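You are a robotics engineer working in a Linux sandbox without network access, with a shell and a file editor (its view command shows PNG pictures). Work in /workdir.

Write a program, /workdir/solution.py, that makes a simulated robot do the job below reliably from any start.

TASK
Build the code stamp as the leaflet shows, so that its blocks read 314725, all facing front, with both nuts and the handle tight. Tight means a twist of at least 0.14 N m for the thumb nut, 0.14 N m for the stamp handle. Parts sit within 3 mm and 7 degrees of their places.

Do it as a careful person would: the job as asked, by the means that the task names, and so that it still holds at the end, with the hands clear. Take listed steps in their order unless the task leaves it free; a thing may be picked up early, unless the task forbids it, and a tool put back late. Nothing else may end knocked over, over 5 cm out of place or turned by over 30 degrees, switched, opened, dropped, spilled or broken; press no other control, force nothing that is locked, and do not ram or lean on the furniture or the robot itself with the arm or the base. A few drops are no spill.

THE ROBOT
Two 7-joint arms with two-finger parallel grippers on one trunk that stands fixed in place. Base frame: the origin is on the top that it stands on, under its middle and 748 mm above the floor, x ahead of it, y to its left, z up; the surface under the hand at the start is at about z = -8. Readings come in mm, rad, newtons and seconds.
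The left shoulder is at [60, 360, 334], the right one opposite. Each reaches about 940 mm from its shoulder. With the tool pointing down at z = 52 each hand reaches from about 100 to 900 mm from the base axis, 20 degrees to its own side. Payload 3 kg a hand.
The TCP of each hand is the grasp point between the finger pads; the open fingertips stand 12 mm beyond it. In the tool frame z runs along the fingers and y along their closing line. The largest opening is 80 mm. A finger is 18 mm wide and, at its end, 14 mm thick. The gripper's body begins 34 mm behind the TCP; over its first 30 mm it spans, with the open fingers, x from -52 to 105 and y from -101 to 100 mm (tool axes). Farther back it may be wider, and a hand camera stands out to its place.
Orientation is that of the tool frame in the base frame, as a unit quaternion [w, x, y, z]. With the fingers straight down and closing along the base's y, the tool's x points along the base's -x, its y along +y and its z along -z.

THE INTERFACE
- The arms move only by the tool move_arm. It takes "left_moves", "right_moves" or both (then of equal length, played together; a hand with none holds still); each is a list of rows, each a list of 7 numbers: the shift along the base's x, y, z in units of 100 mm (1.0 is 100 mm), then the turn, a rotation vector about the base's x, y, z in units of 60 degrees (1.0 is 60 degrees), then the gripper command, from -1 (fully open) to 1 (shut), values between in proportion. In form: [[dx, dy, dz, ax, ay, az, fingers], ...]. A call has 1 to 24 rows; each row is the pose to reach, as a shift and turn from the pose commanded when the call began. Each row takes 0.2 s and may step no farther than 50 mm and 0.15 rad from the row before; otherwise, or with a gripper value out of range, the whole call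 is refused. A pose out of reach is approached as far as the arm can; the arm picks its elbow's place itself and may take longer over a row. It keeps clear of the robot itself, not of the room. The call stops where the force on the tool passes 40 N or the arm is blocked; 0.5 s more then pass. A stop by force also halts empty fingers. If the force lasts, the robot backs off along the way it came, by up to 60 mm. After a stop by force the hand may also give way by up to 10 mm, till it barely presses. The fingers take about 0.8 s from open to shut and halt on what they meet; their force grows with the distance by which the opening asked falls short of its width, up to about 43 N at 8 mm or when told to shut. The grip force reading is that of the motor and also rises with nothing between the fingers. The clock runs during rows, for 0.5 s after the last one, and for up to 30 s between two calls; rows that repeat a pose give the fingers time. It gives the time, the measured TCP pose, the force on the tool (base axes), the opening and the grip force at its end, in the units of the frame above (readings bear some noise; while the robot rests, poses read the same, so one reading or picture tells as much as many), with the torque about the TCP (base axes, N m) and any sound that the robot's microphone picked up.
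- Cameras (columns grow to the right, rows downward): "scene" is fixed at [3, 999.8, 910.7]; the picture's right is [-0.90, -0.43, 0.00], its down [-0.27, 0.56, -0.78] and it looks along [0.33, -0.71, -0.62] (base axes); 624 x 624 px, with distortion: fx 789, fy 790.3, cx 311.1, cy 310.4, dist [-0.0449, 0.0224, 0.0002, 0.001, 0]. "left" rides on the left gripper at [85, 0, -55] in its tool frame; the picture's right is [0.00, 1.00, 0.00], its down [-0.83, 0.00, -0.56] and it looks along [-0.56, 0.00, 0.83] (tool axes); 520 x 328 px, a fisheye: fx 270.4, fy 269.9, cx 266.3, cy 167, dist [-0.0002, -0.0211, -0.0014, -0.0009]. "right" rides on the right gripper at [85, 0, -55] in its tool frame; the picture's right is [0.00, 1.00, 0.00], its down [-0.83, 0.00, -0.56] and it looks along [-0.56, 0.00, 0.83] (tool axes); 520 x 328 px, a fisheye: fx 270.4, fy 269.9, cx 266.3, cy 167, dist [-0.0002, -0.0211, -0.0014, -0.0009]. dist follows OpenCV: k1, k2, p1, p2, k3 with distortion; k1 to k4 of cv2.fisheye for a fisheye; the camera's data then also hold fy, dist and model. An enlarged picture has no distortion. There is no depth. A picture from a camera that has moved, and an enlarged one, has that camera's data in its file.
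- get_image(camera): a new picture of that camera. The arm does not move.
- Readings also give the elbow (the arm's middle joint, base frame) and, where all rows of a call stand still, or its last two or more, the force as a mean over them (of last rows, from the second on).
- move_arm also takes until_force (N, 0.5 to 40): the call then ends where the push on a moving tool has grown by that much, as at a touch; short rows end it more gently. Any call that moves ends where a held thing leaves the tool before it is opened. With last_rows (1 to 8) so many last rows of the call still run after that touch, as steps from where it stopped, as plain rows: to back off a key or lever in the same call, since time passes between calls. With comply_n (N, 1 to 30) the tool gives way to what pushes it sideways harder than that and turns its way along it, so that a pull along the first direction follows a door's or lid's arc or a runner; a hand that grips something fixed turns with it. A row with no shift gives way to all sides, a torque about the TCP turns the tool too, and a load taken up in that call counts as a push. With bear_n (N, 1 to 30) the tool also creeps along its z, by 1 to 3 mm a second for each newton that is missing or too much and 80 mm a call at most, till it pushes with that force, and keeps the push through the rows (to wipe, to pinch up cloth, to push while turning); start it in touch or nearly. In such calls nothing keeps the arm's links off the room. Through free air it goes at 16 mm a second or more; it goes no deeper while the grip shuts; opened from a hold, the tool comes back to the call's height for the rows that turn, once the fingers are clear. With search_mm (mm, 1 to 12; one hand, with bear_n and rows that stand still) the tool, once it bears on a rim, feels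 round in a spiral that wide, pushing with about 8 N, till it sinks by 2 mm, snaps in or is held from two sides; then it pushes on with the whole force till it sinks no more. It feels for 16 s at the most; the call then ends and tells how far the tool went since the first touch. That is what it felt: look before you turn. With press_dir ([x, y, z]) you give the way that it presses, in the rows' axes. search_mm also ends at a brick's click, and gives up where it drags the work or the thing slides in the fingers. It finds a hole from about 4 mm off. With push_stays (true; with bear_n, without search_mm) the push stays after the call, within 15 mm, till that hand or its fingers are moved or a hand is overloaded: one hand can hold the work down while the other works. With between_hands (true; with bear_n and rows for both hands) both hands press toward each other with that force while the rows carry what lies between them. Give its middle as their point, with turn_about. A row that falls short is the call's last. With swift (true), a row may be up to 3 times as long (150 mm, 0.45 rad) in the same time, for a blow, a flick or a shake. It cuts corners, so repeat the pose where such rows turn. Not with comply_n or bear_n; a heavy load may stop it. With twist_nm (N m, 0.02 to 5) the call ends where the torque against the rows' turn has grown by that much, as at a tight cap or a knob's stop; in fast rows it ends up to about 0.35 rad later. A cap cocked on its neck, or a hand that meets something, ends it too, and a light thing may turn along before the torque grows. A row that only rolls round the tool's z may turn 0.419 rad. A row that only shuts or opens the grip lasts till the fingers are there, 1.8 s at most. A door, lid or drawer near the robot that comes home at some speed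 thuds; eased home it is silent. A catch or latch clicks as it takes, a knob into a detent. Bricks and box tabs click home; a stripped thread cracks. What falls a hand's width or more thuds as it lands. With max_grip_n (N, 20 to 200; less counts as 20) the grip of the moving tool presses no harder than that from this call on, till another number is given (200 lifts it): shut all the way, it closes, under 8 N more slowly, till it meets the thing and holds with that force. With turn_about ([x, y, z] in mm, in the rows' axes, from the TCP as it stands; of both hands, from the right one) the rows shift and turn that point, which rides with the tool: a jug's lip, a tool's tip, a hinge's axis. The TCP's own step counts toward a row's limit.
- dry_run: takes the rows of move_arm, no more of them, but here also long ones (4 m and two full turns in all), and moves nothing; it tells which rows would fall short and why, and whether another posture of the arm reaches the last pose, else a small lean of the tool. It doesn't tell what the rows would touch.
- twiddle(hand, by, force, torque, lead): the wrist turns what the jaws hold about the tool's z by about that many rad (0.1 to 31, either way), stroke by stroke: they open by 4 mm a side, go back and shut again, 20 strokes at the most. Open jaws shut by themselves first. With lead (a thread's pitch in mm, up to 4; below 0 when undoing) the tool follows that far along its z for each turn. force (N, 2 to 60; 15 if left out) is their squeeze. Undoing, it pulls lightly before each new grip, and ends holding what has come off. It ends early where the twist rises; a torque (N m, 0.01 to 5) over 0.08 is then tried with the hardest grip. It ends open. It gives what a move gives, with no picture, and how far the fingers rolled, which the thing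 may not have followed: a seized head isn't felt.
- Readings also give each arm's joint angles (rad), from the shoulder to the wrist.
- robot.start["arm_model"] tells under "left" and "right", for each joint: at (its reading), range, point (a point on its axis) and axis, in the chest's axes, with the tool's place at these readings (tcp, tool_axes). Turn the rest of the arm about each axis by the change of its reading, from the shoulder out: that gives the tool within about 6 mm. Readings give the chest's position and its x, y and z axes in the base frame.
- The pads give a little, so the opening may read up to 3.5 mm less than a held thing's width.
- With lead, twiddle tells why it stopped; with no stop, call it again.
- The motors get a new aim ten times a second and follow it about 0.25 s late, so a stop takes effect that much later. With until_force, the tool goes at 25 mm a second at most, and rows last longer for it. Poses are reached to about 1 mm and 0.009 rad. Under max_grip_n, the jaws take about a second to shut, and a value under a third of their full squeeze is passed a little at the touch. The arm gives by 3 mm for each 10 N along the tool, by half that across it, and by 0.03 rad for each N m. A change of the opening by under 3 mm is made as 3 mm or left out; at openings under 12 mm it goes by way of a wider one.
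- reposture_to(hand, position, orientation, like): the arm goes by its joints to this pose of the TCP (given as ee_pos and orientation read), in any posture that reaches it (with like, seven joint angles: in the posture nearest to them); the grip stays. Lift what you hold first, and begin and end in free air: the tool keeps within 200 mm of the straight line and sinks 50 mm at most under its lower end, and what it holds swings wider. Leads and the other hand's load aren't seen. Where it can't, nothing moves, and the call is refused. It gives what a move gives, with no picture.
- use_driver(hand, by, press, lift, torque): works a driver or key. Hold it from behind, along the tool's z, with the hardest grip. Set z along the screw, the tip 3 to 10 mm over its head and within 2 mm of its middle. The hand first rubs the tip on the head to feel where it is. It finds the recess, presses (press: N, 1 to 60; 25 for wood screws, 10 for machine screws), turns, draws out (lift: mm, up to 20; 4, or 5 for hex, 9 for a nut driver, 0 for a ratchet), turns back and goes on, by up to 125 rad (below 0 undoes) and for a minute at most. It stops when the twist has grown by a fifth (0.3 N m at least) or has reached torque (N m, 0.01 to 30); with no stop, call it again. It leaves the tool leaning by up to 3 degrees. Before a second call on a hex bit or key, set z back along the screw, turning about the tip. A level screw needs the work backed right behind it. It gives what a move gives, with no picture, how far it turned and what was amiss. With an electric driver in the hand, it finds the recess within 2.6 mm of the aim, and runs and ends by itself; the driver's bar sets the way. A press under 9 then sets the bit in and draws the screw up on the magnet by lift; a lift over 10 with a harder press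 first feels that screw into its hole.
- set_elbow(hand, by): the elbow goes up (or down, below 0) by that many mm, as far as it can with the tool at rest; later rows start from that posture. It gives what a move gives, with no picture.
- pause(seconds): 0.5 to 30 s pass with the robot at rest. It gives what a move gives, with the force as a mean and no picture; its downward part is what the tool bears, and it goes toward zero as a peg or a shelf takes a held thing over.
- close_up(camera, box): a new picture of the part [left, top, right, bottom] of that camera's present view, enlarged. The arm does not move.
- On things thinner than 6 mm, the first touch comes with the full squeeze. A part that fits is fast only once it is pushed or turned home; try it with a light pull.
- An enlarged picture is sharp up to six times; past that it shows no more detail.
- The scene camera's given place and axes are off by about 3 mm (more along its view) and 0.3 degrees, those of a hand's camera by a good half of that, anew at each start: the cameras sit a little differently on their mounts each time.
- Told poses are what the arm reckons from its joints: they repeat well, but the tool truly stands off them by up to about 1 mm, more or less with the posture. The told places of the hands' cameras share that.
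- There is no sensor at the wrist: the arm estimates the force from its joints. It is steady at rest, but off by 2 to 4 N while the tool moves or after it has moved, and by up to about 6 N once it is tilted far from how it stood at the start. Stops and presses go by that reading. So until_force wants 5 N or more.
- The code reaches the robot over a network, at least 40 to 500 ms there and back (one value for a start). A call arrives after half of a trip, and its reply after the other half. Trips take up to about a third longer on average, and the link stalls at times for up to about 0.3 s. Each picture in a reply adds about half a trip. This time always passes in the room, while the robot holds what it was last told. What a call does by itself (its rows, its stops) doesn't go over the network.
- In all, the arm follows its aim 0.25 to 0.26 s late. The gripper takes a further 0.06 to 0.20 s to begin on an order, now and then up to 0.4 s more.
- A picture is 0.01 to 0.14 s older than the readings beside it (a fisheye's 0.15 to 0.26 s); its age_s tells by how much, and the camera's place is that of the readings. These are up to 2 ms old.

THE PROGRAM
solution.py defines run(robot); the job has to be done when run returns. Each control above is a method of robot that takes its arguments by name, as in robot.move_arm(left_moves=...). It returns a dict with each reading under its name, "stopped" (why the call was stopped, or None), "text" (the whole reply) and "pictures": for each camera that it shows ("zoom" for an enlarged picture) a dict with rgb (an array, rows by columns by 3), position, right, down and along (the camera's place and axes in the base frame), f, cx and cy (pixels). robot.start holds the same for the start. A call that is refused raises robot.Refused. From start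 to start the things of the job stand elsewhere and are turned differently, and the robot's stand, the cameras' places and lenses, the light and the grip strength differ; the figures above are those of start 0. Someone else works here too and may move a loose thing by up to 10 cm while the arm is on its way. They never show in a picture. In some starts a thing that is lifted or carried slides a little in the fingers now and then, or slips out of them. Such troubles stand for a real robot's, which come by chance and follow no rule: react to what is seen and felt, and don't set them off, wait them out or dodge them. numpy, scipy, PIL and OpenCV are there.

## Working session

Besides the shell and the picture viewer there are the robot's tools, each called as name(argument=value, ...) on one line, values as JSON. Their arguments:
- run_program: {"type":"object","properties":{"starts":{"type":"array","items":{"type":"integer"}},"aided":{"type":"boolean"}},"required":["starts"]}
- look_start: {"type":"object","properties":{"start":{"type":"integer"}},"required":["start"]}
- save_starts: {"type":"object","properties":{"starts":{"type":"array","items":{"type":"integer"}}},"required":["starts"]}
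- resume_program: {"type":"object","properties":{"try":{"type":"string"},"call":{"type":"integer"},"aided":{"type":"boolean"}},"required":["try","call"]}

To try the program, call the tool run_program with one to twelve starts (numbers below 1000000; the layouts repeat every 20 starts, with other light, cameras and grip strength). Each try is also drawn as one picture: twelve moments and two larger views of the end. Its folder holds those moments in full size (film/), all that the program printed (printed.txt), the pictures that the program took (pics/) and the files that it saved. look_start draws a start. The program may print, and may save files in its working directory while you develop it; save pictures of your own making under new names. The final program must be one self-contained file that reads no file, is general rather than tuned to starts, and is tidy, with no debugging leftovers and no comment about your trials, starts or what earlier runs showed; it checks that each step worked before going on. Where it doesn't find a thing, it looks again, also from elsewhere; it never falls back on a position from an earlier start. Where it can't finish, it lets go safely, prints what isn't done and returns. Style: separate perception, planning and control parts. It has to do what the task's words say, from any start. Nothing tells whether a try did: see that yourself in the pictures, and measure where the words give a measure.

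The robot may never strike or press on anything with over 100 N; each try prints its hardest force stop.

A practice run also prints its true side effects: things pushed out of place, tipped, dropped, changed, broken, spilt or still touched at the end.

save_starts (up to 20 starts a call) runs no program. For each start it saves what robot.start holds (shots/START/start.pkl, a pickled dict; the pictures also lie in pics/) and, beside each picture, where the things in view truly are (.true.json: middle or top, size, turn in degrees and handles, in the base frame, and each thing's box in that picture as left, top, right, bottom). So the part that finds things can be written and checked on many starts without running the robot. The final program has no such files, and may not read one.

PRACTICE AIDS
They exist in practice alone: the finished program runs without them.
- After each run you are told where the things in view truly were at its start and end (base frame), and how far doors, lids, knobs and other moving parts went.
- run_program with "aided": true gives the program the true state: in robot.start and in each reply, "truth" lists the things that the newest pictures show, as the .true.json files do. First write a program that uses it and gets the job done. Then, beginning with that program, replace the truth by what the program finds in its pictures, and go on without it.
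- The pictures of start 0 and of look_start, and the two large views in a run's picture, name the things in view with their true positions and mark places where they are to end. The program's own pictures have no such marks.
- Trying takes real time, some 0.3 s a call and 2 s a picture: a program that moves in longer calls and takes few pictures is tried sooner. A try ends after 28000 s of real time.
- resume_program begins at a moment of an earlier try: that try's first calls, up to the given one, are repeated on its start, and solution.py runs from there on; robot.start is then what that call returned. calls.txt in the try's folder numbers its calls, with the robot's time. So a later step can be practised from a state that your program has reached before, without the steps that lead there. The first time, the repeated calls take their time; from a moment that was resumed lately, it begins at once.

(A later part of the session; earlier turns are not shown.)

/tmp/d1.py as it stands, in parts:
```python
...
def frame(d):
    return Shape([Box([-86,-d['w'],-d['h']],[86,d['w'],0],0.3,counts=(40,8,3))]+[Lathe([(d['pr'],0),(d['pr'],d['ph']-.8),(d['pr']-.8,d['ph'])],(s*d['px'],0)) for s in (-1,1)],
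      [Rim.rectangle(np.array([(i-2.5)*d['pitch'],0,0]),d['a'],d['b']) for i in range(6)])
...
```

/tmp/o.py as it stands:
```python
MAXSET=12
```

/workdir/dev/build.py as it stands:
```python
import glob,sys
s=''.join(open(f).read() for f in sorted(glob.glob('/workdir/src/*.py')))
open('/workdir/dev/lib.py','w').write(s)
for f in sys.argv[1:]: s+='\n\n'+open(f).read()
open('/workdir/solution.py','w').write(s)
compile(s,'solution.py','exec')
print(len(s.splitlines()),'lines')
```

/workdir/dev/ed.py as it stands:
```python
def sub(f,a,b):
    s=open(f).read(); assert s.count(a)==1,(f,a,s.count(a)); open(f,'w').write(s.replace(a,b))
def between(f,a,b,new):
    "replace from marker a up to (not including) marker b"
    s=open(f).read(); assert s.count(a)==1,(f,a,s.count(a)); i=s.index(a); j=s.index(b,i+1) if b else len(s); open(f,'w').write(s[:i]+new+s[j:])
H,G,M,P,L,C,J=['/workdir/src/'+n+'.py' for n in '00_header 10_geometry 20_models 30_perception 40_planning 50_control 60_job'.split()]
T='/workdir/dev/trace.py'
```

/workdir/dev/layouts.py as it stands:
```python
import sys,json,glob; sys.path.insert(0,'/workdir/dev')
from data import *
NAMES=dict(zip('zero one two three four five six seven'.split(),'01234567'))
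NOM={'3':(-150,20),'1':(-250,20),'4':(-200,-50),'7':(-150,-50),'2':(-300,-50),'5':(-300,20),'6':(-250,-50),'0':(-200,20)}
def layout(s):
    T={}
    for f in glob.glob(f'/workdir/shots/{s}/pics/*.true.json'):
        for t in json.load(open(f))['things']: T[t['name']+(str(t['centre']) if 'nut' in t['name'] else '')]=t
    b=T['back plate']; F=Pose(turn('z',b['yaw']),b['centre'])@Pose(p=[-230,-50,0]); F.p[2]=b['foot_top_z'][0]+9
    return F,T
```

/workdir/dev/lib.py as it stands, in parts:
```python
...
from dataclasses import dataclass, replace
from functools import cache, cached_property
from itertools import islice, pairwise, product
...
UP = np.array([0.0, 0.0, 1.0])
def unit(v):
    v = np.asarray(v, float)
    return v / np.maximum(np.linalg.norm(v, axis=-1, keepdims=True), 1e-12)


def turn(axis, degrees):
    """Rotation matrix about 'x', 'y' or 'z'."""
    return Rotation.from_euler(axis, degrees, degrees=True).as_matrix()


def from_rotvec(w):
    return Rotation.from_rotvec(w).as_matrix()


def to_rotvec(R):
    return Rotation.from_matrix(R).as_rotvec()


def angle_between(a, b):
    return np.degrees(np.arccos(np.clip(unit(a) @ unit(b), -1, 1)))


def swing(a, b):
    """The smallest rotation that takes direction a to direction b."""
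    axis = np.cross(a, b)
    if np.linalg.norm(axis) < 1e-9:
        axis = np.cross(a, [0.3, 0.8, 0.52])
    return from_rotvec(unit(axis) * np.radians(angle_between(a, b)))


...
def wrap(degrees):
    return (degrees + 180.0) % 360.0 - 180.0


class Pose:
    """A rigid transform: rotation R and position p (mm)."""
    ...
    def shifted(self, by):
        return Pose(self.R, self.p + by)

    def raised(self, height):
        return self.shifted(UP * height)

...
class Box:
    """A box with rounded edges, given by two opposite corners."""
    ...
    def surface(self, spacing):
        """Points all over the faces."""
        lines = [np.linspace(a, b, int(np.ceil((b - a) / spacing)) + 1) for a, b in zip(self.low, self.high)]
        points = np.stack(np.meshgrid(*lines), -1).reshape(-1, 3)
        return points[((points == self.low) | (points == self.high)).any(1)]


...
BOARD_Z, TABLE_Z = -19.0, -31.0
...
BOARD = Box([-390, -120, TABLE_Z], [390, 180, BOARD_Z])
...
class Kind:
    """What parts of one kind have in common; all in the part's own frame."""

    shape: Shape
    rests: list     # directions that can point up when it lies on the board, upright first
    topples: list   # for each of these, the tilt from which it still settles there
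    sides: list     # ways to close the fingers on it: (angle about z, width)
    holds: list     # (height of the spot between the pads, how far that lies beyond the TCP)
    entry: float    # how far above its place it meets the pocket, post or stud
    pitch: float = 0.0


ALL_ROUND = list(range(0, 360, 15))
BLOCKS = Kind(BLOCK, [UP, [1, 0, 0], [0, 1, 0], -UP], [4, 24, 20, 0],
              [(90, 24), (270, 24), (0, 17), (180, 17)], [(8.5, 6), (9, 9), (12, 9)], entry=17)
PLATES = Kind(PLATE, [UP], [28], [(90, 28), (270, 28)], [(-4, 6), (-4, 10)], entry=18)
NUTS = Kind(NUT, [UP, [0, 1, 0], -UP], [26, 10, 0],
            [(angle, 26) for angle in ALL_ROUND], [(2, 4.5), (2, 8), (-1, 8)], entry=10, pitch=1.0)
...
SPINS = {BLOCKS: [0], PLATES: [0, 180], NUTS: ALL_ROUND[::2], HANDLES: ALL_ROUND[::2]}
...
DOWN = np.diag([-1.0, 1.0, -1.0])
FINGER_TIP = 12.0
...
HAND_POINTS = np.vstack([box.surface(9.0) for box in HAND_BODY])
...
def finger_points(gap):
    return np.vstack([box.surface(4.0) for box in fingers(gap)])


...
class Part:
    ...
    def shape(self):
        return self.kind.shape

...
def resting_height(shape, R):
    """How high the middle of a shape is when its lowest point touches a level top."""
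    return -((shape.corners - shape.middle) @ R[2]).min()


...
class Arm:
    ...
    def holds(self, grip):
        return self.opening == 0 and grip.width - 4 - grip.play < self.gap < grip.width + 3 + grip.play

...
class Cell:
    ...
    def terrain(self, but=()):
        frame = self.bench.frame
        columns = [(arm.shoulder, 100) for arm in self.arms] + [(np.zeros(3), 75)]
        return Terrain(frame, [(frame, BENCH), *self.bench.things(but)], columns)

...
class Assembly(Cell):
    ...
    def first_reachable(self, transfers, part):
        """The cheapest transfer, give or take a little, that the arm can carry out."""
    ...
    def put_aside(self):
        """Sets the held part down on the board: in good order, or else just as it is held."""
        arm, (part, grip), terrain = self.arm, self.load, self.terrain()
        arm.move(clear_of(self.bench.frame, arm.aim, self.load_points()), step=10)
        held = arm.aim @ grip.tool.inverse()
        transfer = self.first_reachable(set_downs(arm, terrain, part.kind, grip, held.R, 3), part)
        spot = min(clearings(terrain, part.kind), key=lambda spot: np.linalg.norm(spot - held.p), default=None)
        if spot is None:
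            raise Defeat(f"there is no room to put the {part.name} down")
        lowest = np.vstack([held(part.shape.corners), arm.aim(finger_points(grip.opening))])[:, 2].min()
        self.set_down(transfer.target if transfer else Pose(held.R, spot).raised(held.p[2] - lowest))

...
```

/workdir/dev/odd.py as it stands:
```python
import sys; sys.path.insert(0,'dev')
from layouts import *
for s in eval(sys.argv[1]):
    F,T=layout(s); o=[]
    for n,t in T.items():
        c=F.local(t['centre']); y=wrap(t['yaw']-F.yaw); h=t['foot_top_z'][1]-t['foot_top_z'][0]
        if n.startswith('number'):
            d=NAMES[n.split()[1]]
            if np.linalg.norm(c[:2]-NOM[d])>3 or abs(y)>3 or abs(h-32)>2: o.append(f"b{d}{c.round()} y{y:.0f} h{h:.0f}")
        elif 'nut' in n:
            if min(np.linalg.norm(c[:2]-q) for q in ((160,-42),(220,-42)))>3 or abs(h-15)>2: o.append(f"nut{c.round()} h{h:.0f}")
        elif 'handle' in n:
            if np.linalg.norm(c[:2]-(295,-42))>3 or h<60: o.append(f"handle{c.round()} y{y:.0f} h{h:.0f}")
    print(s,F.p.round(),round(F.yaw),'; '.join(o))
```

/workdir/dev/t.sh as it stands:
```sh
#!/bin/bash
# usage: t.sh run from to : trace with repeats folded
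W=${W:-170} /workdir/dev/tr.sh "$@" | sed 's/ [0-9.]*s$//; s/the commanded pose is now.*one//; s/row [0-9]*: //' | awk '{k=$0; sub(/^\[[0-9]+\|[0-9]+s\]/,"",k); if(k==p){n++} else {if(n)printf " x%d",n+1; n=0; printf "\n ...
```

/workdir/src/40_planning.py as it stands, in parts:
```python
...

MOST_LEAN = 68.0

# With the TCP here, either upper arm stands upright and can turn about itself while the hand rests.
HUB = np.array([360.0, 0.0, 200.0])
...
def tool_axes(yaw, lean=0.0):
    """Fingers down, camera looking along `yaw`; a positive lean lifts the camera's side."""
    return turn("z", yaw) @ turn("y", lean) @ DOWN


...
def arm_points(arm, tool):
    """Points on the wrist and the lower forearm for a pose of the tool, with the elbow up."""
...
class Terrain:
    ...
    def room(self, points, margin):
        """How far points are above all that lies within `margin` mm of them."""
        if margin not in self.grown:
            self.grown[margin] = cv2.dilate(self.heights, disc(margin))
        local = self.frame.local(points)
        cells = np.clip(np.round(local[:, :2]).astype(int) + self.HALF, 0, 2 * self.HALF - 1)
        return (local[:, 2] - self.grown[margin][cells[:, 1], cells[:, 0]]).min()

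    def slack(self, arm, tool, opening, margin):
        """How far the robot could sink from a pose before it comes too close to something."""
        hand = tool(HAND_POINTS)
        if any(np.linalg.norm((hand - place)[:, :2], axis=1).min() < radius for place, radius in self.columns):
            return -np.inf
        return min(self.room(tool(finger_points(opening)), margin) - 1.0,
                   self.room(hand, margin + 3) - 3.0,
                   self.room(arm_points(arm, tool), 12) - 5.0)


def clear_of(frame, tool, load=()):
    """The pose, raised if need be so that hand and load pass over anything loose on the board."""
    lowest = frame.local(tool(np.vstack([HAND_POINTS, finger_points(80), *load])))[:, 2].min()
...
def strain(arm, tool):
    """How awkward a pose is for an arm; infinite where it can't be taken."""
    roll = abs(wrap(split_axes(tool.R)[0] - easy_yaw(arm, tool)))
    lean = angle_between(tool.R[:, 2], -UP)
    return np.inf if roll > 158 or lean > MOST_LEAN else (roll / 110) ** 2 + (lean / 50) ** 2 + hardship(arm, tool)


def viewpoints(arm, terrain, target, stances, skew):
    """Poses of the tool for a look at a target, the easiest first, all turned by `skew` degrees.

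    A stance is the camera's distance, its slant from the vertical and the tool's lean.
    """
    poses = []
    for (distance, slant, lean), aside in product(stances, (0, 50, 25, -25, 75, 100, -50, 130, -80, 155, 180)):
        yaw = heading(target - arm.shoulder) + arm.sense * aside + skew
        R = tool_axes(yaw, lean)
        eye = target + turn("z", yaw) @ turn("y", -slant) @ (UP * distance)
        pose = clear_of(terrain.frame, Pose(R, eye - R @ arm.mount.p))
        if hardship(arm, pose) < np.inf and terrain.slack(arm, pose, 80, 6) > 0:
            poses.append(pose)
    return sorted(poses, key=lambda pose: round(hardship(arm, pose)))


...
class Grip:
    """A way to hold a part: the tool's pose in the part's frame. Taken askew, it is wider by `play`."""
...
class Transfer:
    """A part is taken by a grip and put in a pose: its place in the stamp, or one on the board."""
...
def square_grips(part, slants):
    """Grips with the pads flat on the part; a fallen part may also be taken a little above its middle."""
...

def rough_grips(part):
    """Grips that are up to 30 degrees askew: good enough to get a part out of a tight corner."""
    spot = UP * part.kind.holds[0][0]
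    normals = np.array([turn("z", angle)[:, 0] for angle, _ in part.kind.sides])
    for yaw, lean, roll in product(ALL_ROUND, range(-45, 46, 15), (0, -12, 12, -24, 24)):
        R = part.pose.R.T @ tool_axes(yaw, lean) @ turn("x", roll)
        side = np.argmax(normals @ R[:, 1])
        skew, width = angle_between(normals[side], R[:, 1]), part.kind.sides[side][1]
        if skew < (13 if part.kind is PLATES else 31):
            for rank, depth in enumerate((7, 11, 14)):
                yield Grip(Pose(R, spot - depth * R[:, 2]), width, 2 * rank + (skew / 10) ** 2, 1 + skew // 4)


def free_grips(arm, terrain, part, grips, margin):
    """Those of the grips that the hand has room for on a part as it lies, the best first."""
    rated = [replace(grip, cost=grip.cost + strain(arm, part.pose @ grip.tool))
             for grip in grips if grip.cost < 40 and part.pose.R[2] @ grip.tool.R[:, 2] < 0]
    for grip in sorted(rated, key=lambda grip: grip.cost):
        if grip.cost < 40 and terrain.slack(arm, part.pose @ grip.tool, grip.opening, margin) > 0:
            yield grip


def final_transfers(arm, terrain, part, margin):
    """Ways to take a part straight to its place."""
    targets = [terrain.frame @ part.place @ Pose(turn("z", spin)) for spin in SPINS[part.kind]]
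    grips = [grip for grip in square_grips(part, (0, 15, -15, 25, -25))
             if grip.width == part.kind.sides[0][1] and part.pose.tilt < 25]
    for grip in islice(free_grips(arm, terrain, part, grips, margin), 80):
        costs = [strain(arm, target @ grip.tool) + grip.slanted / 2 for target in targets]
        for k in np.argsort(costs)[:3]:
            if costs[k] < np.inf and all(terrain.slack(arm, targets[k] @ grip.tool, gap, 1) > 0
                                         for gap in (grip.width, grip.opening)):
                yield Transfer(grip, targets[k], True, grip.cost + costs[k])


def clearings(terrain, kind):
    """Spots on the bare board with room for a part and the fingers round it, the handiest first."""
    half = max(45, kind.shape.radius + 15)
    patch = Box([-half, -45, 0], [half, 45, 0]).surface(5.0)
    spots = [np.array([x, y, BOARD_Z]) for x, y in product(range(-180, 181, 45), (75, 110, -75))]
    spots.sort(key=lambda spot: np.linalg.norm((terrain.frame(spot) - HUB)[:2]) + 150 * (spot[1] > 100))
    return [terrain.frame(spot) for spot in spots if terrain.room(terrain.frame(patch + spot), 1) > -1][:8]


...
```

```bash
cd /workdir && sed -i "s/y=wrap(t\['yaw'\]-F.yaw); h=t\['foot_top_z'\]\[1\]-t\['foot_top_z'\]\[0\]/y=wrap(t.get('yaw',0)-F.yaw); h=np.ptp(t.get('foot_top_z',[0]))/" dev/odd.py; python3 dev/odd.py '[*range(20),*range(1000,1040)]' | sed 's/  */ /g; s/\. / /g; s/\.\]/]/g'
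```

```text
0 [323 71 23] -101 b1[-251 24 -3] y0 h32; b2[-302 -45 -3] y0 h32; b4[-202 -46 -3] y0 h32; b5[-301 24 -3] y0 h32; b7[-152 -47 -3] y0 h32; nut[159 -39 -11] h15; b6[-252 -46 -3] y0 h32; b0[-201 23 -3] y0 h32
1 [339 -7 31] -99 b1[-250 25 -3] y0 h32; b2[-301 -45 -3] y0 h32; b3[-149 23 -3] y0 h32; b4[-200 -46 -3] y0 h32; b5[-300 25 -3] y0 h32; b7[-151 -47 -3] y0 h32; handle[300 9 -3] y102 h58; b0[-200 23 -3] y0 h32; b6[-251 -45 -3] y0 h32
2 [303 -70 21] -92 b1[-250 23 -3] y0 h32; b2[-301 -46 -3] y0 h32; b4[-201 -47 -3] y0 h32; b5[-300 23 -3] y0 h32; b6[-251 -47 -3] y0 h32
3 [324 68 22] -101 handle[300 -21 -3] y0 h43
4 [273 -69 28] -85 
5 [330 9 30] -79 b5[-280 35 -3] y175 h32
6 [295 -18 27] -90 nut[207 -36 -12] h15; handle[312 -20 -3] y154 h43
7 [259 93 27] -98 
8 [256 -20 23] -90 b1[-251 23 -3] y0 h32; b2[-301 -46 -3] y0 h32; b3[-151 23 -3] y0 h32; b4[-201 -47 -3] y0 h32; b5[-301 24 -3] y0 h32; b7[-151 -47 -3] y0 h32; b0[-201 23 -3] y0 h32
9 [262 97 23] -103 b1[-250 23 -3] y0 h32; b2[-301 -46 -3] y0 h32; b4[-201 -47 -3] y0 h32; b5[-301 24 -3] y0 h32; b6[-251 -47 -3] y0 h32; b0[-200 24 -3] y0 h32
10 [314 62 23] -87 b1[-250 24 -3] y0 h32; b2[-301 -45 -3] y0 h32; b4[-201 -47 -3] y0 h32; b5[-300 25 -3] y0 h32; b7[-151 -46 -3] y0 h32; b0[-200 23 -3] y0 h32
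11 [325 -67 30] -93 b5[-321 21 -3] y-91 h32
12 [283 -89 29] -85 b1[-250 17 -3] y0 h32; b2[-299 -53 -3] y0 h32; b4[-199 -53 -3] y0 h32; b5[-299 17 -3] y0 h32; nut[227 -33 -12] h15; handle[296 -39 16] y0 h71
13 [307 63 21] -98 b1[-250 16 -3] y0 h32; b2[-300 -55 -3] y0 h32; b3[-150 17 -3] y0 h32; b4[-200 -54 -3] y0 h32; b5[-300 16 -3] y0 h32; b6[-249 -54 -3] y0 h32
14 [314 -38 27] -84 b2[-299 -53 -3] y0 h32; b5[-299 16 -3] y0 h32; b7[-149 -53 -3] y0 h32; b0[-200 17 -3] y0 h32
15 [320 79 26] -101 handle[286 16 -3] y90 h57
16 [323 -15 24] -101 b1[-250 16 -3] y0 h32; b2[-300 -54 -3] y0 h32; b3[-150 17 -3] y0 h32; b4[-199 -54 -3] y0 h32; b5[-300 15 -3] y0 h32; b7[-135 -33 -3] y-112 h32; b0[-200 16 -3] y0 h32; b6[-250 -54 -3] y0 h32
17 [313 5 30] -83 nut[204 -32 -12] h15
18 [267 96 22] -104 
19 [322 -77 26] -98 nut[239 -23 -11] h15
1000 [323 71 23] -101 b1[-251 24 -3] y0 h32; b2[-302 -45 -3] y0 h32; b4[-202 -46 -3] y0 h32; b5[-301 24 -3] y0 h32; b7[-152 -47 -3] y0 h32; nut[159 -39 -11] h15; b0[-201 23 -3] y0 h32; b6[-252 -46 -3] y0 h32
1001 [339 -7 31] -99 b1[-250 25 -3] y0 h32; b2[-301 -45 -3] y0 h32; b3[-149 23 -3] y0 h32; b4[-200 -46 -3] y0 h32; b5[-300 25 -3] y0 h32; b7[-151 -47 -3] y0 h32; handle[300 9 -3] y102 h58; b0[-200 23 -3] y0 h32; b6[-251 -45 -3] y0 h32
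1002 [303 -70 21] -92 b1[-250 23 -3] y0 h32; b2[-301 -46 -3] y0 h32; b4[-201 -47 -3] y0 h32; b5[-300 24 -3] y0 h32; nut[239 -26 -11] h15
1003 [324 68 22] -101 handle[301 -21 -3] y0 h43
1004 [273 -69 28] -85 
1005 [330 9 30] -79 b5[-280 35 -3] y175 h32
1006 [295 -18 27] -90 nut[207 -36 -12] h15; handle[312 -20 -3] y154 h43
1007 [259 93 27] -98 
1008 [256 -20 23] -90 b1[-251 23 -3] y0 h32; b2[-301 -46 -3] y0 h32; b3[-151 23 -3] y0 h32; b4[-201 -47 -3] y0 h32; b5[-301 24 -3] y0 h32; b7[-151 -47 -3] y0 h32; b0[-201 23 -3] y0 h32
1009 [262 97 23] -103 b1[-250 23 -3] y0 h32; b2[-301 -46 -3] y0 h32; b4[-201 -47 -3] y0 h32; b5[-301 24 -3] y0 h32; b0[-200 24 -3] y0 h32
1010 [314 62 23] -87 b1[-250 24 -3] y0 h32; b2[-301 -45 -3] y0 h32; b4[-201 -47 -3] y0 h32; b5[-300 25 -3] y0 h32; b7[-151 -46 -3] y0 h32; b0[-200 23 -3] y0 h32; b6[-251 -46 -3] y0 h32
1011 [325 -67 30] -93 b5[-321 21 -3] y-91 h32
1012 [283 -89 29] -85 b1[-250 17 -3] y0 h32; b2[-299 -53 -3] y0 h32; b4[-199 -53 -3] y0 h32; b5[-299 17 -3] y0 h32; nut[227 -33 -12] h15; handle[296 -39 16] y0 h71
1013 [307 63 21] -98 b1[-250 16 -3] y0 h32; b2[-300 -55 -3] y0 h32; b3[-150 17 -3] y0 h32; b4[-200 -54 -3] y0 h32; b5[-300 16 -3] y0 h32; b6[-249 -54 -3] y0 h32; b0[-201 17 -3] y0 h32
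1014 [314 -38 27] -84 b2[-299 -53 -3] y0 h32; b5[-299 16 -3] y0 h32; b7[-149 -53 -3] y0 h32; b0[-200 17 -3] y0 h32; b6[-249 -53 -3] y0 h32
1015 [320 79 26] -101 handle[286 16 -3] y89 h57
1016 [323 -15 24] -101 b1[-250 16 -3] y0 h32; b2[-300 -54 -3] y0 h32; b3[-150 17 -3] y0 h32; b4[-199 -54 -3] y0 h32; b5[-300 15 -3] y0 h32; b7[-135 -33 -3] y-112 h32; b0[-200 16 -3] y0 h32; b6[-250 -54 -3] y0 h32
1017 [313 5 30] -83 nut[204 -32 -12] h15
1018 [267 96 22] -104 
1019 [322 -77 26] -98 nut[239 -23 -11] h15
1020 [323 71 23] -101 b1[-251 24 -3] y0 h32; b2[-302 -45 -3] y0 h32; b4[-202 -46 -3] y0 h32; b5[-301 24 -3] y0 h32; b7[-152 -47 -3] y0 h32; nut[159 -39 -11] h15; b0[-201 23 -3] y0 h32; b6[-252 -46 -3] y0 h32
1021 [339 -7 31] -99 b1[-250 25 -3] y0 h32; b2[-301 -45 -3] y0 h32; b3[-149 23 -3] y0 h32; b4[-200 -46 -3] y0 h32; b5[-300 25 -3] y0 h32; b7[-151 -47 -3] y0 h32; handle[300 9 -3] y102 h58; b0[-200 23 -3] y0 h32; b6[-251 -45 -3] y0 h32
1022 [303 -70 21] -92 b1[-250 23 -3] y0 h32; b2[-301 -46 -3] y0 h32; b4[-201 -47 -3] y0 h32; b5[-300 23 -3] y0 h32; nut[239 -25 -11] h15; b6[-251 -47 -3] y0 h32
1023 [324 68 22] -101 handle[301 -21 -3] y0 h43
1024 [273 -69 28] -85 
1025 [330 9 30] -79 b5[-280 35 -3] y175 h32
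1026 [295 -18 27] -90 nut[207 -36 -12] h15; handle[312 -20 -3] y154 h43
1027 [259 93 27] -98 
1028 [256 -20 23] -90 b1[-251 23 -3] y0 h32; b2[-301 -46 -3] y0 h32; b3[-151 23 -3] y0 h32; b4[-201 -47 -3] y0 h32; b5[-301 24 -3] y0 h32; b7[-151 -47 -3] y0 h32; b0[-201 23 -3] y0 h32
1029 [262 97 23] -103 b1[-250 23 -3] y0 h32; b2[-301 -46 -3] y0 h32; b4[-201 -47 -3] y0 h32; b5[-301 24 -3] y0 h32; b6[-251 -47 -3] y0 h32
1030 [314 62 23] -87 b1[-250 24 -3] y0 h32; b2[-301 -45 -3] y0 h32; b4[-201 -47 -3] y0 h32; b5[-300 25 -3] y0 h32; b7[-151 -46 -3] y0 h32; b0[-200 23 -3] y0 h32; b6[-251 -46 -3] y0 h32
1031 [325 -67 30] -93 b5[-321 21 -3] y-90 h32
1032 [283 -89 29] -85 b1[-250 17 -3] y0 h32; b2[-299 -53 -3] y0 h32; b4[-199 -53 -3] y0 h32; b5[-299 17 -3] y0 h32; nut[227 -33 -12] h15; handle[296 -39 16] y0 h71
1033 [307 63 21] -98 b1[-250 16 -3] y0 h32; b2[-300 -55 -3] y0 h32; b3[-150 17 -3] y0 h32; b4[-200 -54 -3] y0 h32; b5[-300 16 -3] y0 h32; b0[-201 17 -3] y0 h32; b6[-249 -54 -3] y0 h32
1034 [314 -38 27] -84 b2[-299 -53 -3] y0 h32; b5[-299 16 -3] y0 h32; b7[-149 -53 -3] y0 h32; b0[-200 17 -3] y0 h32; b6[-249 -53 -3] y0 h32
1035 [320 79 26] -101 handle[286 16 -3] y90 h57
1036 [323 -15 24] -101 b1[-250 16 -3] y0 h32; b2[-300 -54 -3] y0 h32; b3[-151 17 -3] y0 h32; b4[-200 -54 -3] y0 h32; b5[-300 15 -3] y0 h32; b7[-135 -33 -3] y-112 h32; b0[-200 16 -3] y0 h32
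1037 [313 6 30] -83 nut[205 -33 -12] h15
1038 [267 96 22] -104 
1039 [322 -77 26] -98 nut[239 -23 -11] h15
```

```bash
cd /workdir && PYTHONPATH=dev python3 - <<'E'
from ed import *
between(G,'def turn(axis','def from_rotvec','''def turn(axis, degrees):
    """Rotation matrix about 'x', 'y' or 'z'."""
    k, R = "xyz".index(axis), np.eye(3)
    cos, sin = np.cos(np.radians(degrees)), np.sin(np.radians(degrees))
    R[k - 2, k - 2], R[k - 2, k - 1], R[k - 1, k - 2], R[k - 1, k - 1] = cos, -sin, sin, cos
    return R


''')
sub(L,'''                   self.room(arm_points(arm, tool), 12) - 5.0)
''','''                   self.room(arm_points(arm, tool), 12) - 5.0)

    def admits(self, arm, tool, opening, margin):
        return self.room(tool(HAND_POINTS[::7]), margin + 3) > 3 and self.slack(arm, tool, opening, margin) > 0
''')
sub(L,"terrain.slack(arm, pose, 80, 6) > 0","terrain.admits(arm, pose, 80, 6)")
sub(L,"terrain.slack(arm, part.pose @ grip.tool, grip.opening, margin) > 0","terrain.admits(arm, part.pose @ grip.tool, grip.opening, margin)")
sub(L,"terrain.slack(arm, targets[k] @ grip.tool, gap, 1) > 0","terrain.admits(arm, targets[k] @ grip.tool, gap, 1)")
between(L,'def rough_grips','def free_grips','''def rough_grips(part):
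    """Grips that do to get a part out of a tight corner: up to 30 degrees askew, or the plate by its stud."""
    if part.kind is PLATES:
        yield from (Grip(Pose(tool_axes(yaw), UP * (FINGER_TIP + 1.5)), 8, 3, 1) for yaw in ALL_ROUND)
        return
    spot = UP * part.kind.holds[0][0]
    normals = np.array([turn("z", angle)[:, 0] for angle, _ in part.kind.sides])
    for yaw, lean, roll in product(ALL_ROUND, range(-45, 46, 15), (0, -12, 12, -24, 24)):
        R = part.pose.R.T @ tool_axes(yaw, lean) @ turn("x", roll)
        side = np.argmax(normals @ R[:, 1])
        skew, width = angle_between(normals[side], R[:, 1]), part.kind.sides[side][1]
        if skew < 31:
            for rank, depth in enumerate((7, 11, 14)):
                yield Grip(Pose(R, spot - depth * R[:, 2]), width, 3 + 2 * rank + (skew / 10) ** 2, 1 + skew // 4)


''')
between(L,'def clearings',None,'''def stage(up):
    """By the direction in a part that points up: 0 if it stands, 1 if it is on its side, 2 if on its head."""
    return round(angle_between(up, UP) / 90)


def on_floor(shape, R):
    """The pose in which a shape so turned touches the level z = 0 with its middle over the origin."""
    return Pose(R, UP * resting_height(shape, R) - R @ shape.middle)


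def floor_gap(pose, grip):
    """How far a part has to be raised from a pose for the hand on it to clear the level z = 0."""
    tool = pose @ grip.tool
    return max(0, 1.5 - tool(finger_points(grip.opening))[:, 2].min(), 3.5 - tool(HAND_POINTS)[:, 2].min())


def landings(kind, grip, wanted):
    """Poses over the level z = 0 from which a held part settles at the stage wanted; with costs, the best first."""
    held, found = DOWN @ grip.tool.R.T, []
    for up, topple in kind.faces:
        tip = to_rotvec(swing(held @ up, UP))
        for ease in {0, topple / 2, topple}:
            if stage(up) == wanted and 0 <= np.degrees(np.linalg.norm(tip)) - ease < MOST_LEAN:
                pose = on_floor(kind.shape, from_rotvec(tip - unit(tip) * np.radians(ease)) @ held)
                drop, lean = floor_gap(pose, grip), 180 - (pose @ grip.tool).tilt
                if drop <= max(topple / 7, grip.play):
                    found.append((pose.raised(drop), ease / 20 + drop / 2 + (lean / 70) ** 2))
    return sorted(found, key=lambda landing: landing[1])


@lru_cache(maxsize=1)
def clearings(terrain, kind):
    """Spots on the bare board with room for a part and the fingers round it, the handiest first."""
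    half = max(45, kind.shape.radius + 15)
    patch = Box([-half, -45, 0], [half, 45, 0]).surface(5.0)
    spots = [np.array([x, y, BOARD_Z]) for x, y in product(range(-330, 331, 30), (-80, -40, 0, 40, 75, 95, 115))
             if abs(x) + half < BOARD.high[0]]
    spots.sort(key=lambda spot: np.linalg.norm((terrain.frame(spot) - HUB)[:2]) + 5 * max(0, spot[1] - 75))
    return [terrain.frame(spot) for spot in spots if terrain.room(terrain.frame(patch + spot), 1) > -1]


def placings(terrain, kind, pose):
    """A pose over the level z = 0, carried to each clearing and turned all round; with costs, the best first."""
    found = []
    for yaw in ALL_ROUND:
        turned = Pose(turn("z", yaw)) @ pose
        askew = 0 if kind.pitch else min(abs(wrap(turned.yaw + spin - terrain.frame.yaw)) for spin in SPINS[kind])
        if kind is not PLATES or askew < 12:
            found += [(turned.shifted(spot), rank / 10 + askew / 90) for rank, spot in enumerate(clearings(terrain, kind))]
    return sorted(found, key=lambda placing: placing[1])


def set_downs(arm, terrain, grip, targets):
    """Ways to let a held part go in those of the targets (pose, cost) that the hand has room for."""
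    for target, cost in targets:
        tool = target @ grip.tool
        if terrain.admits(arm, tool, grip.opening, 6) and strain(arm, tool) < np.inf:
            yield Transfer(grip, target, False, grip.cost + cost + strain(arm, tool))


def set_downs_at(arm, terrain, kind, grip, wanted):
    """Ways to let a held part go in a clearing, at the stage wanted."""
    for pose, cost in landings(kind, grip, wanted)[:2]:
        targets = ((target, cost + extra) for target, extra in placings(terrain, kind, pose))
        yield from islice(set_downs(arm, terrain, grip, targets), 24)


def raising_grips(part, grips):
    """Those of the grips by which a part can be put a stage nearer upright, the best first; and that stage."""
    wanted = max(0, stage(part.pose.R[2]) - 1)
    rated = [(grip.cost + found[0][1], grip) for grip in grips if (found := landings(part.kind, grip, wanted))]
    return [grip for _, grip in sorted(rated, key=lambda entry: entry[0])][:24], wanted


def raisings(arm, terrain, part, margin):
    """Ways to move a part to a clearing and stand it there, or at least turn it from its head on its side."""
    grips, wanted = raising_grips(part, free_grips(arm, terrain, part, square_grips(part, ALL_SLANTS), margin))
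    return islice((transfer for grip in grips for transfer in set_downs_at(arm, terrain, part.kind, grip, wanted)), 200)


def shifts(arm, terrain, part, margin):
    """Ways to move a part as it lies to a clearing where the hand has room to go on with it."""
    kind, R = part.kind, part.pose.R
    flat = replace(part, pose=on_floor(kind.shape, swing(R @ max((up for up, _ in kind.faces), key=R[2].dot), UP) @ R))
    onward, wanted = raising_grips(flat, [grip for grip in square_grips(flat, ALL_SLANTS)
                                          if grip.cost < 8 and floor_gap(flat.pose, grip) == 0])
    onward = list(islice((grip for grip in onward if any(set_downs_at(arm, terrain, kind, grip, wanted))), 8))
    targets = ((target, cost + next_step.cost) for target, cost in placings(terrain, kind, flat.pose)
               for next_step in islice((step for grip in onward for step in set_downs(arm, terrain, grip, [(target, 0)])), 1))
    targets = list(islice(targets, 48))
    grips = free_grips(arm, terrain, part, [*square_grips(part, ALL_SLANTS), *rough_grips(part)], margin)
    for grip in islice(grips, 24):
        drop = floor_gap(flat.pose, grip)
        if drop < 4:
            yield from set_downs(arm, terrain, grip, [(target.raised(drop), cost + drop) for target, cost in targets])


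# Ways to move a part with the room (mm) that they leave round the fingers, in order of preference.
TACTICS = [(final_transfers, 6), (final_transfers, 3), (raisings, 4), (shifts, 4),
           (final_transfers, 1), (raisings, 1), (shifts, 1)]
''')
sub(L,'MOST_LEAN = 68.0\n','MOST_LEAN = 68.0\nALL_SLANTS = range(-175, 181, 5)\n')
sub(H,'import cache, cached_property','import cache, cached_property, lru_cache')
sub(M,'''    pitch: float = 0.0
''','''    pitch: float = 0.0

    @cached_property
    def faces(self):
        """The rests together with their opposites on a part's sides, each with its topple."""
        return [(unit(up) * [sign, sign, 1], topple) for up, topple in zip(self.rests, self.topples)
                for sign in (1, -1) if sign > 0 or any(up[:2])]
''')
sub(J,"transfer = self.first_reachable(set_downs(arm, terrain, part.kind, grip, held.R, 3), part)",
"""transfers = (self.first_reachable(set_downs_at(arm, terrain, part.kind, grip, wanted), part) for wanted in range(3))
        transfer = next(filter(None, transfers), None)""")
E
python3 dev/build.py; time python3 dev/mc.py '[1,12,20,4,13,14,9,15,23]'
```

```text
2177 lines
ok   1 L9 block 5 f3 [-275.  -27.] ax145 y-146 r:S4w17l0/0c7 r:R4w24l15/51c6 r:S4w24l20/20c3 r:R4w24l25/61c7 r:F6w24l0/0c2 6s
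ok   12 L12 block 4 f3 [-179.   -7.] ax43 y112 r:S4w24l5/5c5 r:R4w24l15/51c5 r:S4w24l15/15c3 r:R4w24l25/61c6 r:R4w24l0/0c2 r:F6w24l0/0c0 7s
ok   20 L17 block 4 f1 [-121. -101.] ax101 y-79 r:R4w24l25/61c8 r:R4w24l5/5c2 r:F6w24l0/0c0 2s
ok   4 L14 handle f1 [355.  -9.] ax-15 y75 l:S4w36l21/21c2 l:R4w36l24/60c4 l:F6w36l0/0c0 4s
ok   13 L17 right thumb nut f2 [218. -16.] ax-96 y-26 l:R4w26l50/30c7 l:S4w26l40/40c4 l:R4w26l20/44c4 l:F6w26l0/0c0 6s
ok   14 L3 right thumb nut f1 [86. 64.] ax-96 y-6 r:R4w26l10/54c9 l:F6w26l0/0c0 2s
ok   9 L8 right thumb nut f2 [135.  14.] ax-163 y-94 l:S4w26l5/5c7 l:S4w26l10/10c12 l:R4w26l50/30c8 l:R4w26l18/54c21 r:F6w26l0/0c1 12s
ok   15 L18 back plate f0 [226. 124.] ax104 y-16 l:S4w8l0/0c5 l:F6w28l0/0c1 0s
ok   23 L0 back plate f0 [215.  -4.] ax101 y-1 l:S4w8l0/0c4 l:F6w28l0/0c1 0s
('block', 1) 1 / 1 3.0; ('block', 3) 2 / 2 5.5; ('handle', 1) 1 / 1 3.0; ('nut', 1) 1 / 1 2.0; ('nut', 2) 2 / 2 4.5; ('plate', 0) 2 / 2 2.0; 
real	0m24.866s
user	0m38.976s
sys	0m0.316s
```

```bash
cd /workdir && time python3 dev/mc.py 'range(24,150)'; python3 dev/mc.py | grep -c '!!!'
```

```text
ok   24 L7 block 7 f3 [23. 35.] ax-1 y68 r:S4w24l15/15c11 r:R4w24l25/41c4 r:R4w24l25/61c8 r:F6w24l0/0c2 4s
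ok   25 L10 block 1 f3 [-169.   52.] ax54 y124 r:S4w17l0/0c6 r:R4w24l15/51c5 r:S4w24l20/20c3 r:R4w24l25/61c6 r:R4w24l5/5c2 r:F6w24l0/0c0 8s
ok   30 L2 block 4 f3 [-95.  65.] ax15 y84 r:R4w24l15/51c5 r:R4w24l25/61c7 r:R4w24l0/0c2 r:F6w24l0/0c0 3s
ok   32 L17 block 1 f3 [-283.   87.] ax108 y178 r:R4w24l20/46c6 r:S4w24l10/10c4 r:R4w24l25/61c4 r:F6w24l0/0c0 5s
ok   35 L2 block 7 f3 [38. 40.] ax-42 y27 r:S4w17l0/0c7 r:R4w24l20/46c4 r:R4w24l25/61c8 r:R4w24l0/0c2 r:F6w24l0/0c0 5s
ok   38 L4 block 2 f1 [-264.  -21.] ax51 y-129 r:S4w24l19/19c15 r:R4w24l25/61c6 r:R4w24l0/0c2 r:F6w24l0/0c0 3s
FAIL 41 L13 handle f1 [ 336. -120.] ax53 y143 l:none r:none 6s
ok   44 L13 block 1 f3 [-16.  59.] ax134 y-157 r:R4w24l20/46c6 r:S4w24l15/15c4 r:R4w24l25/61c5 r:F6w24l0/0c0 4s
FAIL 45 L18 block 5 f2 [-277.  -36.] ax-71 y19 r:none l:none 5s
ok   48 L2 block 7 f1 [-175. -118.] ax97 y-83 r:S4w24l5/5c3 r:R4w24l25/61c6 r:R4w24l0/0c2 r:F6w24l0/0c0 4s
ok   49 L0 block 7 f3 [-202. -101.] ax132 y-159 r:R4w17l20/50c7 r:S4w17l5/5c5 r:R4w17l25/61c6 r:F6w24l0/0c0 4s
ok   50 L15 left thumb nut f2 [150.  56.] ax135 y-155 r:S4w26l0/0c8 r:R4w26l55/28c8 r:S4w26l5/5c3 r:R4w26l20/44c5 r:F6w26l0/0c0 11s
FAIL 53 L15 block 3 f2 [-118.  -48.] ax-109 y-19 r:none l:none 4s
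ok   54 L6 block 4 f1 [-179.  -23.] ax166 y-14 r:S4w24l0/0c12 r:R4w24l25/61c7 r:R4w24l0/0c2 r:F6w24l0/0c0 4s
ok   55 L19 right thumb nut f2 [227.  17.] ax66 y135 l:S4w26l0/0c6 l:S4w26l0/0c7 l:R4w26l50/30c6 l:S4w26l20/20c5 l:R4w26l45/19c2 l:F6w26l0/0c0 15s
ok   61 L8 block 7 f3 [-164. -103.] ax-139 y-70 r:R4w24l40/26c6 r:S4w24l0/0c4 r:R4w24l25/61c6 r:F6w24l0/0c0 4s
ok   63 L9 block 5 f3 [-336.   19.] ax63 y133 r:S4w17l15/15c11 r:R4w24l20/46c5 r:S4w24l20/20c3 r:R4w24l25/61c7 r:F6w24l0/0c2 6s
ok   71 L19 block 4 f1 [-224.  -77.] ax-168 y12 r:S1w24l0/0c12 r:R4w24l25/61c7 r:R4w24l0/0c2 r:F6w24l0/0c0 4s
ok   88 L10 block 4 f3 [-227. -118.] ax-136 y-66 r:S4w24l15/15c18 r:R4w24l15/51c5 r:S4w24l20/20c3 r:R4w24l25/61c6 r:R4w24l5/5c2 r:F6w24l0/0c0 6s
ok   91 L14 block 4 f1 [-156.  -88.] ax-155 y25 r:S4w24l10/10c4 r:R4w24l25/61c7 r:R4w24l5/5c2 r:F6w24l0/0c0 4s
ok   94 L0 block 4 f3 [-284.  -86.] ax85 y154 r:S4w17l0/0c10 r:R4w24l15/51c5 r:S4w24l20/20c3 r:R4w24l25/61c6 r:F6w24l0/0c1 6s
ok   96 L16 left thumb nut f2 [241.  11.] ax-123 y-54 l:S4w26l15/15c8 l:S4w26l0/0c8 l:R4w26l50/30c7 l:S4w26l5/5c3 l:R4w26l25/39c4 l:F6w26l0/0c0 16s
ok   99 L19 block 5 f3 [-315.   83.] ax-168 y-99 r:R4w17l20/50c5 r:S4w17l5/5c4 r:R4w17l25/61c6 r:F6w24l0/0c0 4s
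FAIL 101 L6 handle f1 [113.  19.] ax-77 y13 l:none r:none 7s
ok   108 L0 right thumb nut f2 [197. -10.] ax33 y102 l:S4w26l0/0c7 l:S4w26l0/0c7 l:R4w26l50/30c7 l:R4w26l40/24c3 l:F6w26l0/0c0 14s
ok   109 L11 block 5 f1 [-333.   79.] ax-177 y3 r:S4w24l0/0c4 r:R4w24l25/61c7 r:R4w24l0/0c2 r:F6w24l0/0c0 4s
ok   112 L3 block 1 f3 [-224.   23.] ax-82 y-13 r:R4w24l20/46c4 r:S4w24l20/20c3 r:R4w24l25/61c6 r:F6w24l0/0c1 3s
ok   113 L5 block 3 f3 [-64.  97.] ax21 y90 r:R4w17l25/45c6 r:S4w17l0/0c4 r:R4w17l25/61c6 r:F6w24l0/0c1 4s
ok   114 L3 left thumb nut f2 [101. -73.] ax-169 y-99 r:S4w26l0/0c7 r:S4w26l0/0c8 r:R4w26l50/30c7 r:S4w26l20/20c3 r:R4w26l20/44c5 r:F6w26l0/0c0 16s
ok   124 L17 left thumb nut f2 [ 159. -114.] ax-39 y31 l:R4w26l50/30c8 l:S4w26l5/5c3 l:R4w26l25/39c5 l:F6w26l0/0c0 8s
ok   130 L14 block 2 f1 [-166.  -22.] ax-142 y38 r:S4w24l15/15c13 r:R4w24l25/61c7 r:R4w24l5/5c2 r:F6w24l0/0c0 3s
ok   135 L9 block 5 f3 [113.  21.] ax-43 y26 r:S4w24l0/0c2 r:R4w24l20/46c5 r:S4w24l20/20c3 r:R4w24l25/61c7 r:F6w24l0/0c2 6s
ok   139 L8 block 2 f3 [-214.   -7.] ax31 y100 r:S4w24l15/15c9 r:R4w24l15/51c5 r:R4w24l25/61c9 r:R4w24l0/0c2 r:F6w24l0/0c0 4s
ok   141 L7 left thumb nut f2 [186.  15.] ax-12 y58 r:S4w26l0/0c9 r:S4w26l0/0c7 r:R4w26l50/30c6 r:S4w26l10/10c2 r:R4w26l25/39c5 r:F6w26l0/0c0 16s
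ok   149 L6 block 3 f3 [-59.  54.] ax-23 y46 r:R4w24l20/46c4 r:S4w24l0/0c1 r:R4w24l25/61c6 r:R4w24l0/0c2 r:F6w24l0/0c0 5s
('block', 0) 12 / 12 1.2; ('block', 1) 12 / 12 3.6; ('block', 2) 17 / 19 2.6; ('block', 3) 19 / 19 4.4; ('handle', 0) 7 / 7 1.0; ('handle', 1) 9 / 11 2.3; ('nut', 0) 12 / 12 1.0; ('nut', 1) 10 / 10 2.1; ('nut', 2) 7 / 7 5.4; ('plate', 0) 17 / 17 1.8; 0
real	3m1.142s
user	5m53.822s
sys	0m1.308s
```

```bash
cd /workdir
printf "MAXSET=4\nSTOP=3\n" > /tmp/o.py; python3 dev/build.py dev/trace.py /tmp/o.py; cat dev/tr.sh
```

```text
2301 lines
#!/bin/bash
# usage: tr.sh run [from-pattern] : compact trace
sed -n "/${2:-.}/,/${3:-Traceback}/p" /workdir/runs/$1/trace.txt | grep '^\[' | sed 's/  */ /g; s/\[ /[/g; s/ \]/]/g; s/-0\.\([] ]\)/0\1/g; s/\.\([] ]\)/\1/g' | cut -c1-${W:-200}
```

run_program(starts=[69])

```text
start 69: the program ran to its end; ended at 240 s after 151 calls; force stops 0; side effects: none; picture: runs/039_start69/film.png
truly, at the start (base frame, mm): number one block middle [341.0, 336.0, 20.0], turned -103.0 degrees; number two block middle [285.0, 401.0, 20.0], turned -103.0 degrees; number three block middle [318.0, 239.0, 20.0], turned -103.0 degrees; number four block middle [262.0, 304.0, 20.0], turned -103.0 degrees; number five block middle [353.0, 385.0, 20.0], turned -103.0 degrees; number seven block middle [250.0, 255.0, 20.0], turned -103.0 degrees; back plate middle [259.0, -138.0, 23.0], turned -103.0 degrees; thumb nut middle [188.0, -49.0, 11.0], turned -103.0 degrees; thumb nut middle [174.0, -107.0, 11.0], turned -103.0 degrees; stamp handle middle [157.0, -180.0, 39.0], turned -103.0 degrees; leaflet middle [555.0, 28.0, 124.0], turned -103.0 degrees; red t-shirt middle [466.0, 572.0, 28.0], its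 own corners (two of the hem, then the upper outer ends) [[401.0, 594.0, -3.0], [459.0, 574.0, -3.0], [478.0, 476.0, -1.0], [425.0, 646.0, -3.0]], the middle of its top edge [560.0, 525.0, -3.0], 19% lying open; returns basket middle [472.0, 562.0, 24.0], turned -103.0 degrees; number zero block middle [330.0, 287.0, 20.0], turned -103.0 degrees; stamp kit board middle [293.0, 91.0, 6.0], turned -103.0 degrees; number six block middle [273.0, 352.0, 20.0], turned -103.0 degrees
truly, at the end (base frame, mm): number one block middle [270.0, 127.0, 22.0], turned -103.0 degrees; number two block middle [285.0, 401.0, 20.0], turned -103.0 degrees; number three block middle [275.0, 147.0, 22.0], turned -103.0 degrees; number four block middle [262.0, 304.0, 20.0], turned -103.0 degrees; number five block middle [353.0, 385.0, 20.0], turned -103.0 degrees; number seven block middle [250.0, 255.0, 20.0], turned -103.0 degrees; back plate middle [259.0, -138.0, 23.0], turned -103.0 degrees; thumb nut middle [174.0, -107.0, 11.0], turned -103.0 degrees; stamp handle middle [157.0, -180.0, 39.0], turned -103.0 degrees; stamp frame middle [264.0, 98.0, 32.0], turned -103.0 degrees; stamp kit board middle [293.0, 91.0, 6.0], turned -103.0 degrees; number zero block middle [330.0, 287.0, 20.0], turned -103.0 degrees; number six block middle [273.0, 352.0, 20.0], turned -103.0 degrees; leaflet middle [555.0, 28.0, 124.0], turned -103.0 degrees
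dev stop
```

```bash
cd /workdir && W=200 dev/t.sh 039_start69; printf "MAXSET=12\n" > /tmp/o.py; python3 dev/build.py dev/trace.py /tmp/o.py
```

```text
[2|6s] ODD set_elbow {'right hand out of reach, approached as far as the arm can': 'row 1'}
[4|11s] ODD set_elbow {'left hand out of reach, approached as far as the arm can': 'row 1'}
[5|12s] untwist left [0.4 0 0.4] [0.9 0 0 2.5 0 0.7 -0.7]
[30|49s] feel short 8.3 [0.1 0.3 8.3] F[-0.3 -0.9 1.7] gap0.0 gf33.4
[32|52s] calibrate left [263.4 97.6 23.1][-0.1 0.1 -103.4] mount[-0.67 1.28 -3.02]
[37|57s] survey #5 [240 0] 2[337 -32 -10]t88 plate[230 49 0]t1 b nut[160 -41 -13]t0 b nut[220 -41 -12]t2 andle[297 -40 14]t2
[44|75s] untwist right [0.6 0 0.3] [0.6 0 0.3 2.5 0 0.7 -0.7]
[65|105s] feel short 9.2 [0.2 0.1 9.2] F[0.8 1.6 0.9] gap0.0 gf32.8
[67|108s] calibrate right [263.3 97.3 22.5][-0.2 -0.1 -103.3] mount[2.1 1.3 -3.2]
[72|113s] survey #10 [0 0] 3[-149 19 -2]t2
[77|124s] survey #11 [-240 0] 3[-149 20 -3]t3 1[-250 20 -3]t2 4[-199 -49 -2]t4 7[-149 -49 -3]t3 2[-300 -50 -3]t2 5[-300 20 -3]t3 6[-250 -50 -3]t1 0[-200 20 -3]t0
[77|124s] ===== 1 install block 3
[82|135s] survey #12 [-149 20] 3[-149 20 -3]t3 1[-250 20 -3]t2 4[-200 -50 -3]t2 7[-149 -49 -3]t3 6[-251 -50 -3]t3 0[-200 20 -3]t0
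[90|151s] measure#14 block 3 [-149.7 20.2 -2.2][0.2 0.1 0.6] q0.76
[92|151s] plan right j[0.6 0.6] final=True cost0.2 w24+0 pick77.0,[0 0 0] place77.0,[0 0 0] target[-50 0 -0.9][0 0 0]
[97|159s] remeasure#15 [-150 20.1 -2.3][0.1 0.4 0.1] d[0 0.3 -0.1] q0.96
[104|170s] measure_seat #16 [-0.2 0 0][0 0 0]
[108|174s] measure_held#17 d[-0.4 0.4 -0.6][0.1 -0.3 0.2] q0.80 gap23.2
[110|182s] feel short 2.4 [0.3 0.5 2.3] F[-1.4 -0.9 4.6] gap23.2 gf42.9
[114|186s] remeasure#18 [-50.1 -0.4 -0.5][0.1 0 0.5] d[-0.6 -0.3 0.1] q0.99
[114|186s] ===== 2 install block 1
[119|192s] survey #19 [-249 20] 1[-249 21 -3]t4 4[-199 -50 -3]t2 7[-149 -50 -3]t3 2[-300 -50 -3]t2 5[-300 21 -3]t4 6[-249 -50 -3]t1 0[-199 20 -3]t0
[127|204s] measure#21 block 1 [-249.7 20.3 -2.6][0.2 0.1 -0.1] q0.76
[129|204s] plan right j[0.8 0.6] final=True cost0.2 w24+0 pick77.0,[0 0 0] place77.0,[0 0 0] target[-30 0 -0.9][0 0 0]
[134|212s] remeasure#22 [-250 20.1 -2.6][0.1 0.3 0.1] d[0 0.3 -0.1] q0.90
[141|224s] measure_seat #23 [0.1 -0.3 0][0 0 0.1]
[145|228s] measure_held#24 d[-0.4 -0.2 -0.4][0 -0.4 0] q0.84 gap23.2
[147|235s] feel short 1.8 [0 0 1.8] F[0.1 1.2 4.2] gap23.2 gf43.2
[151|240s] remeasure#25 [-29.7 -0.4 -0.7][0.1 -1.5 -0.1] d[-0.5 -0.1 0.4] q0.97
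[151|240s] ===== 3 install block 4
2300 lines
```

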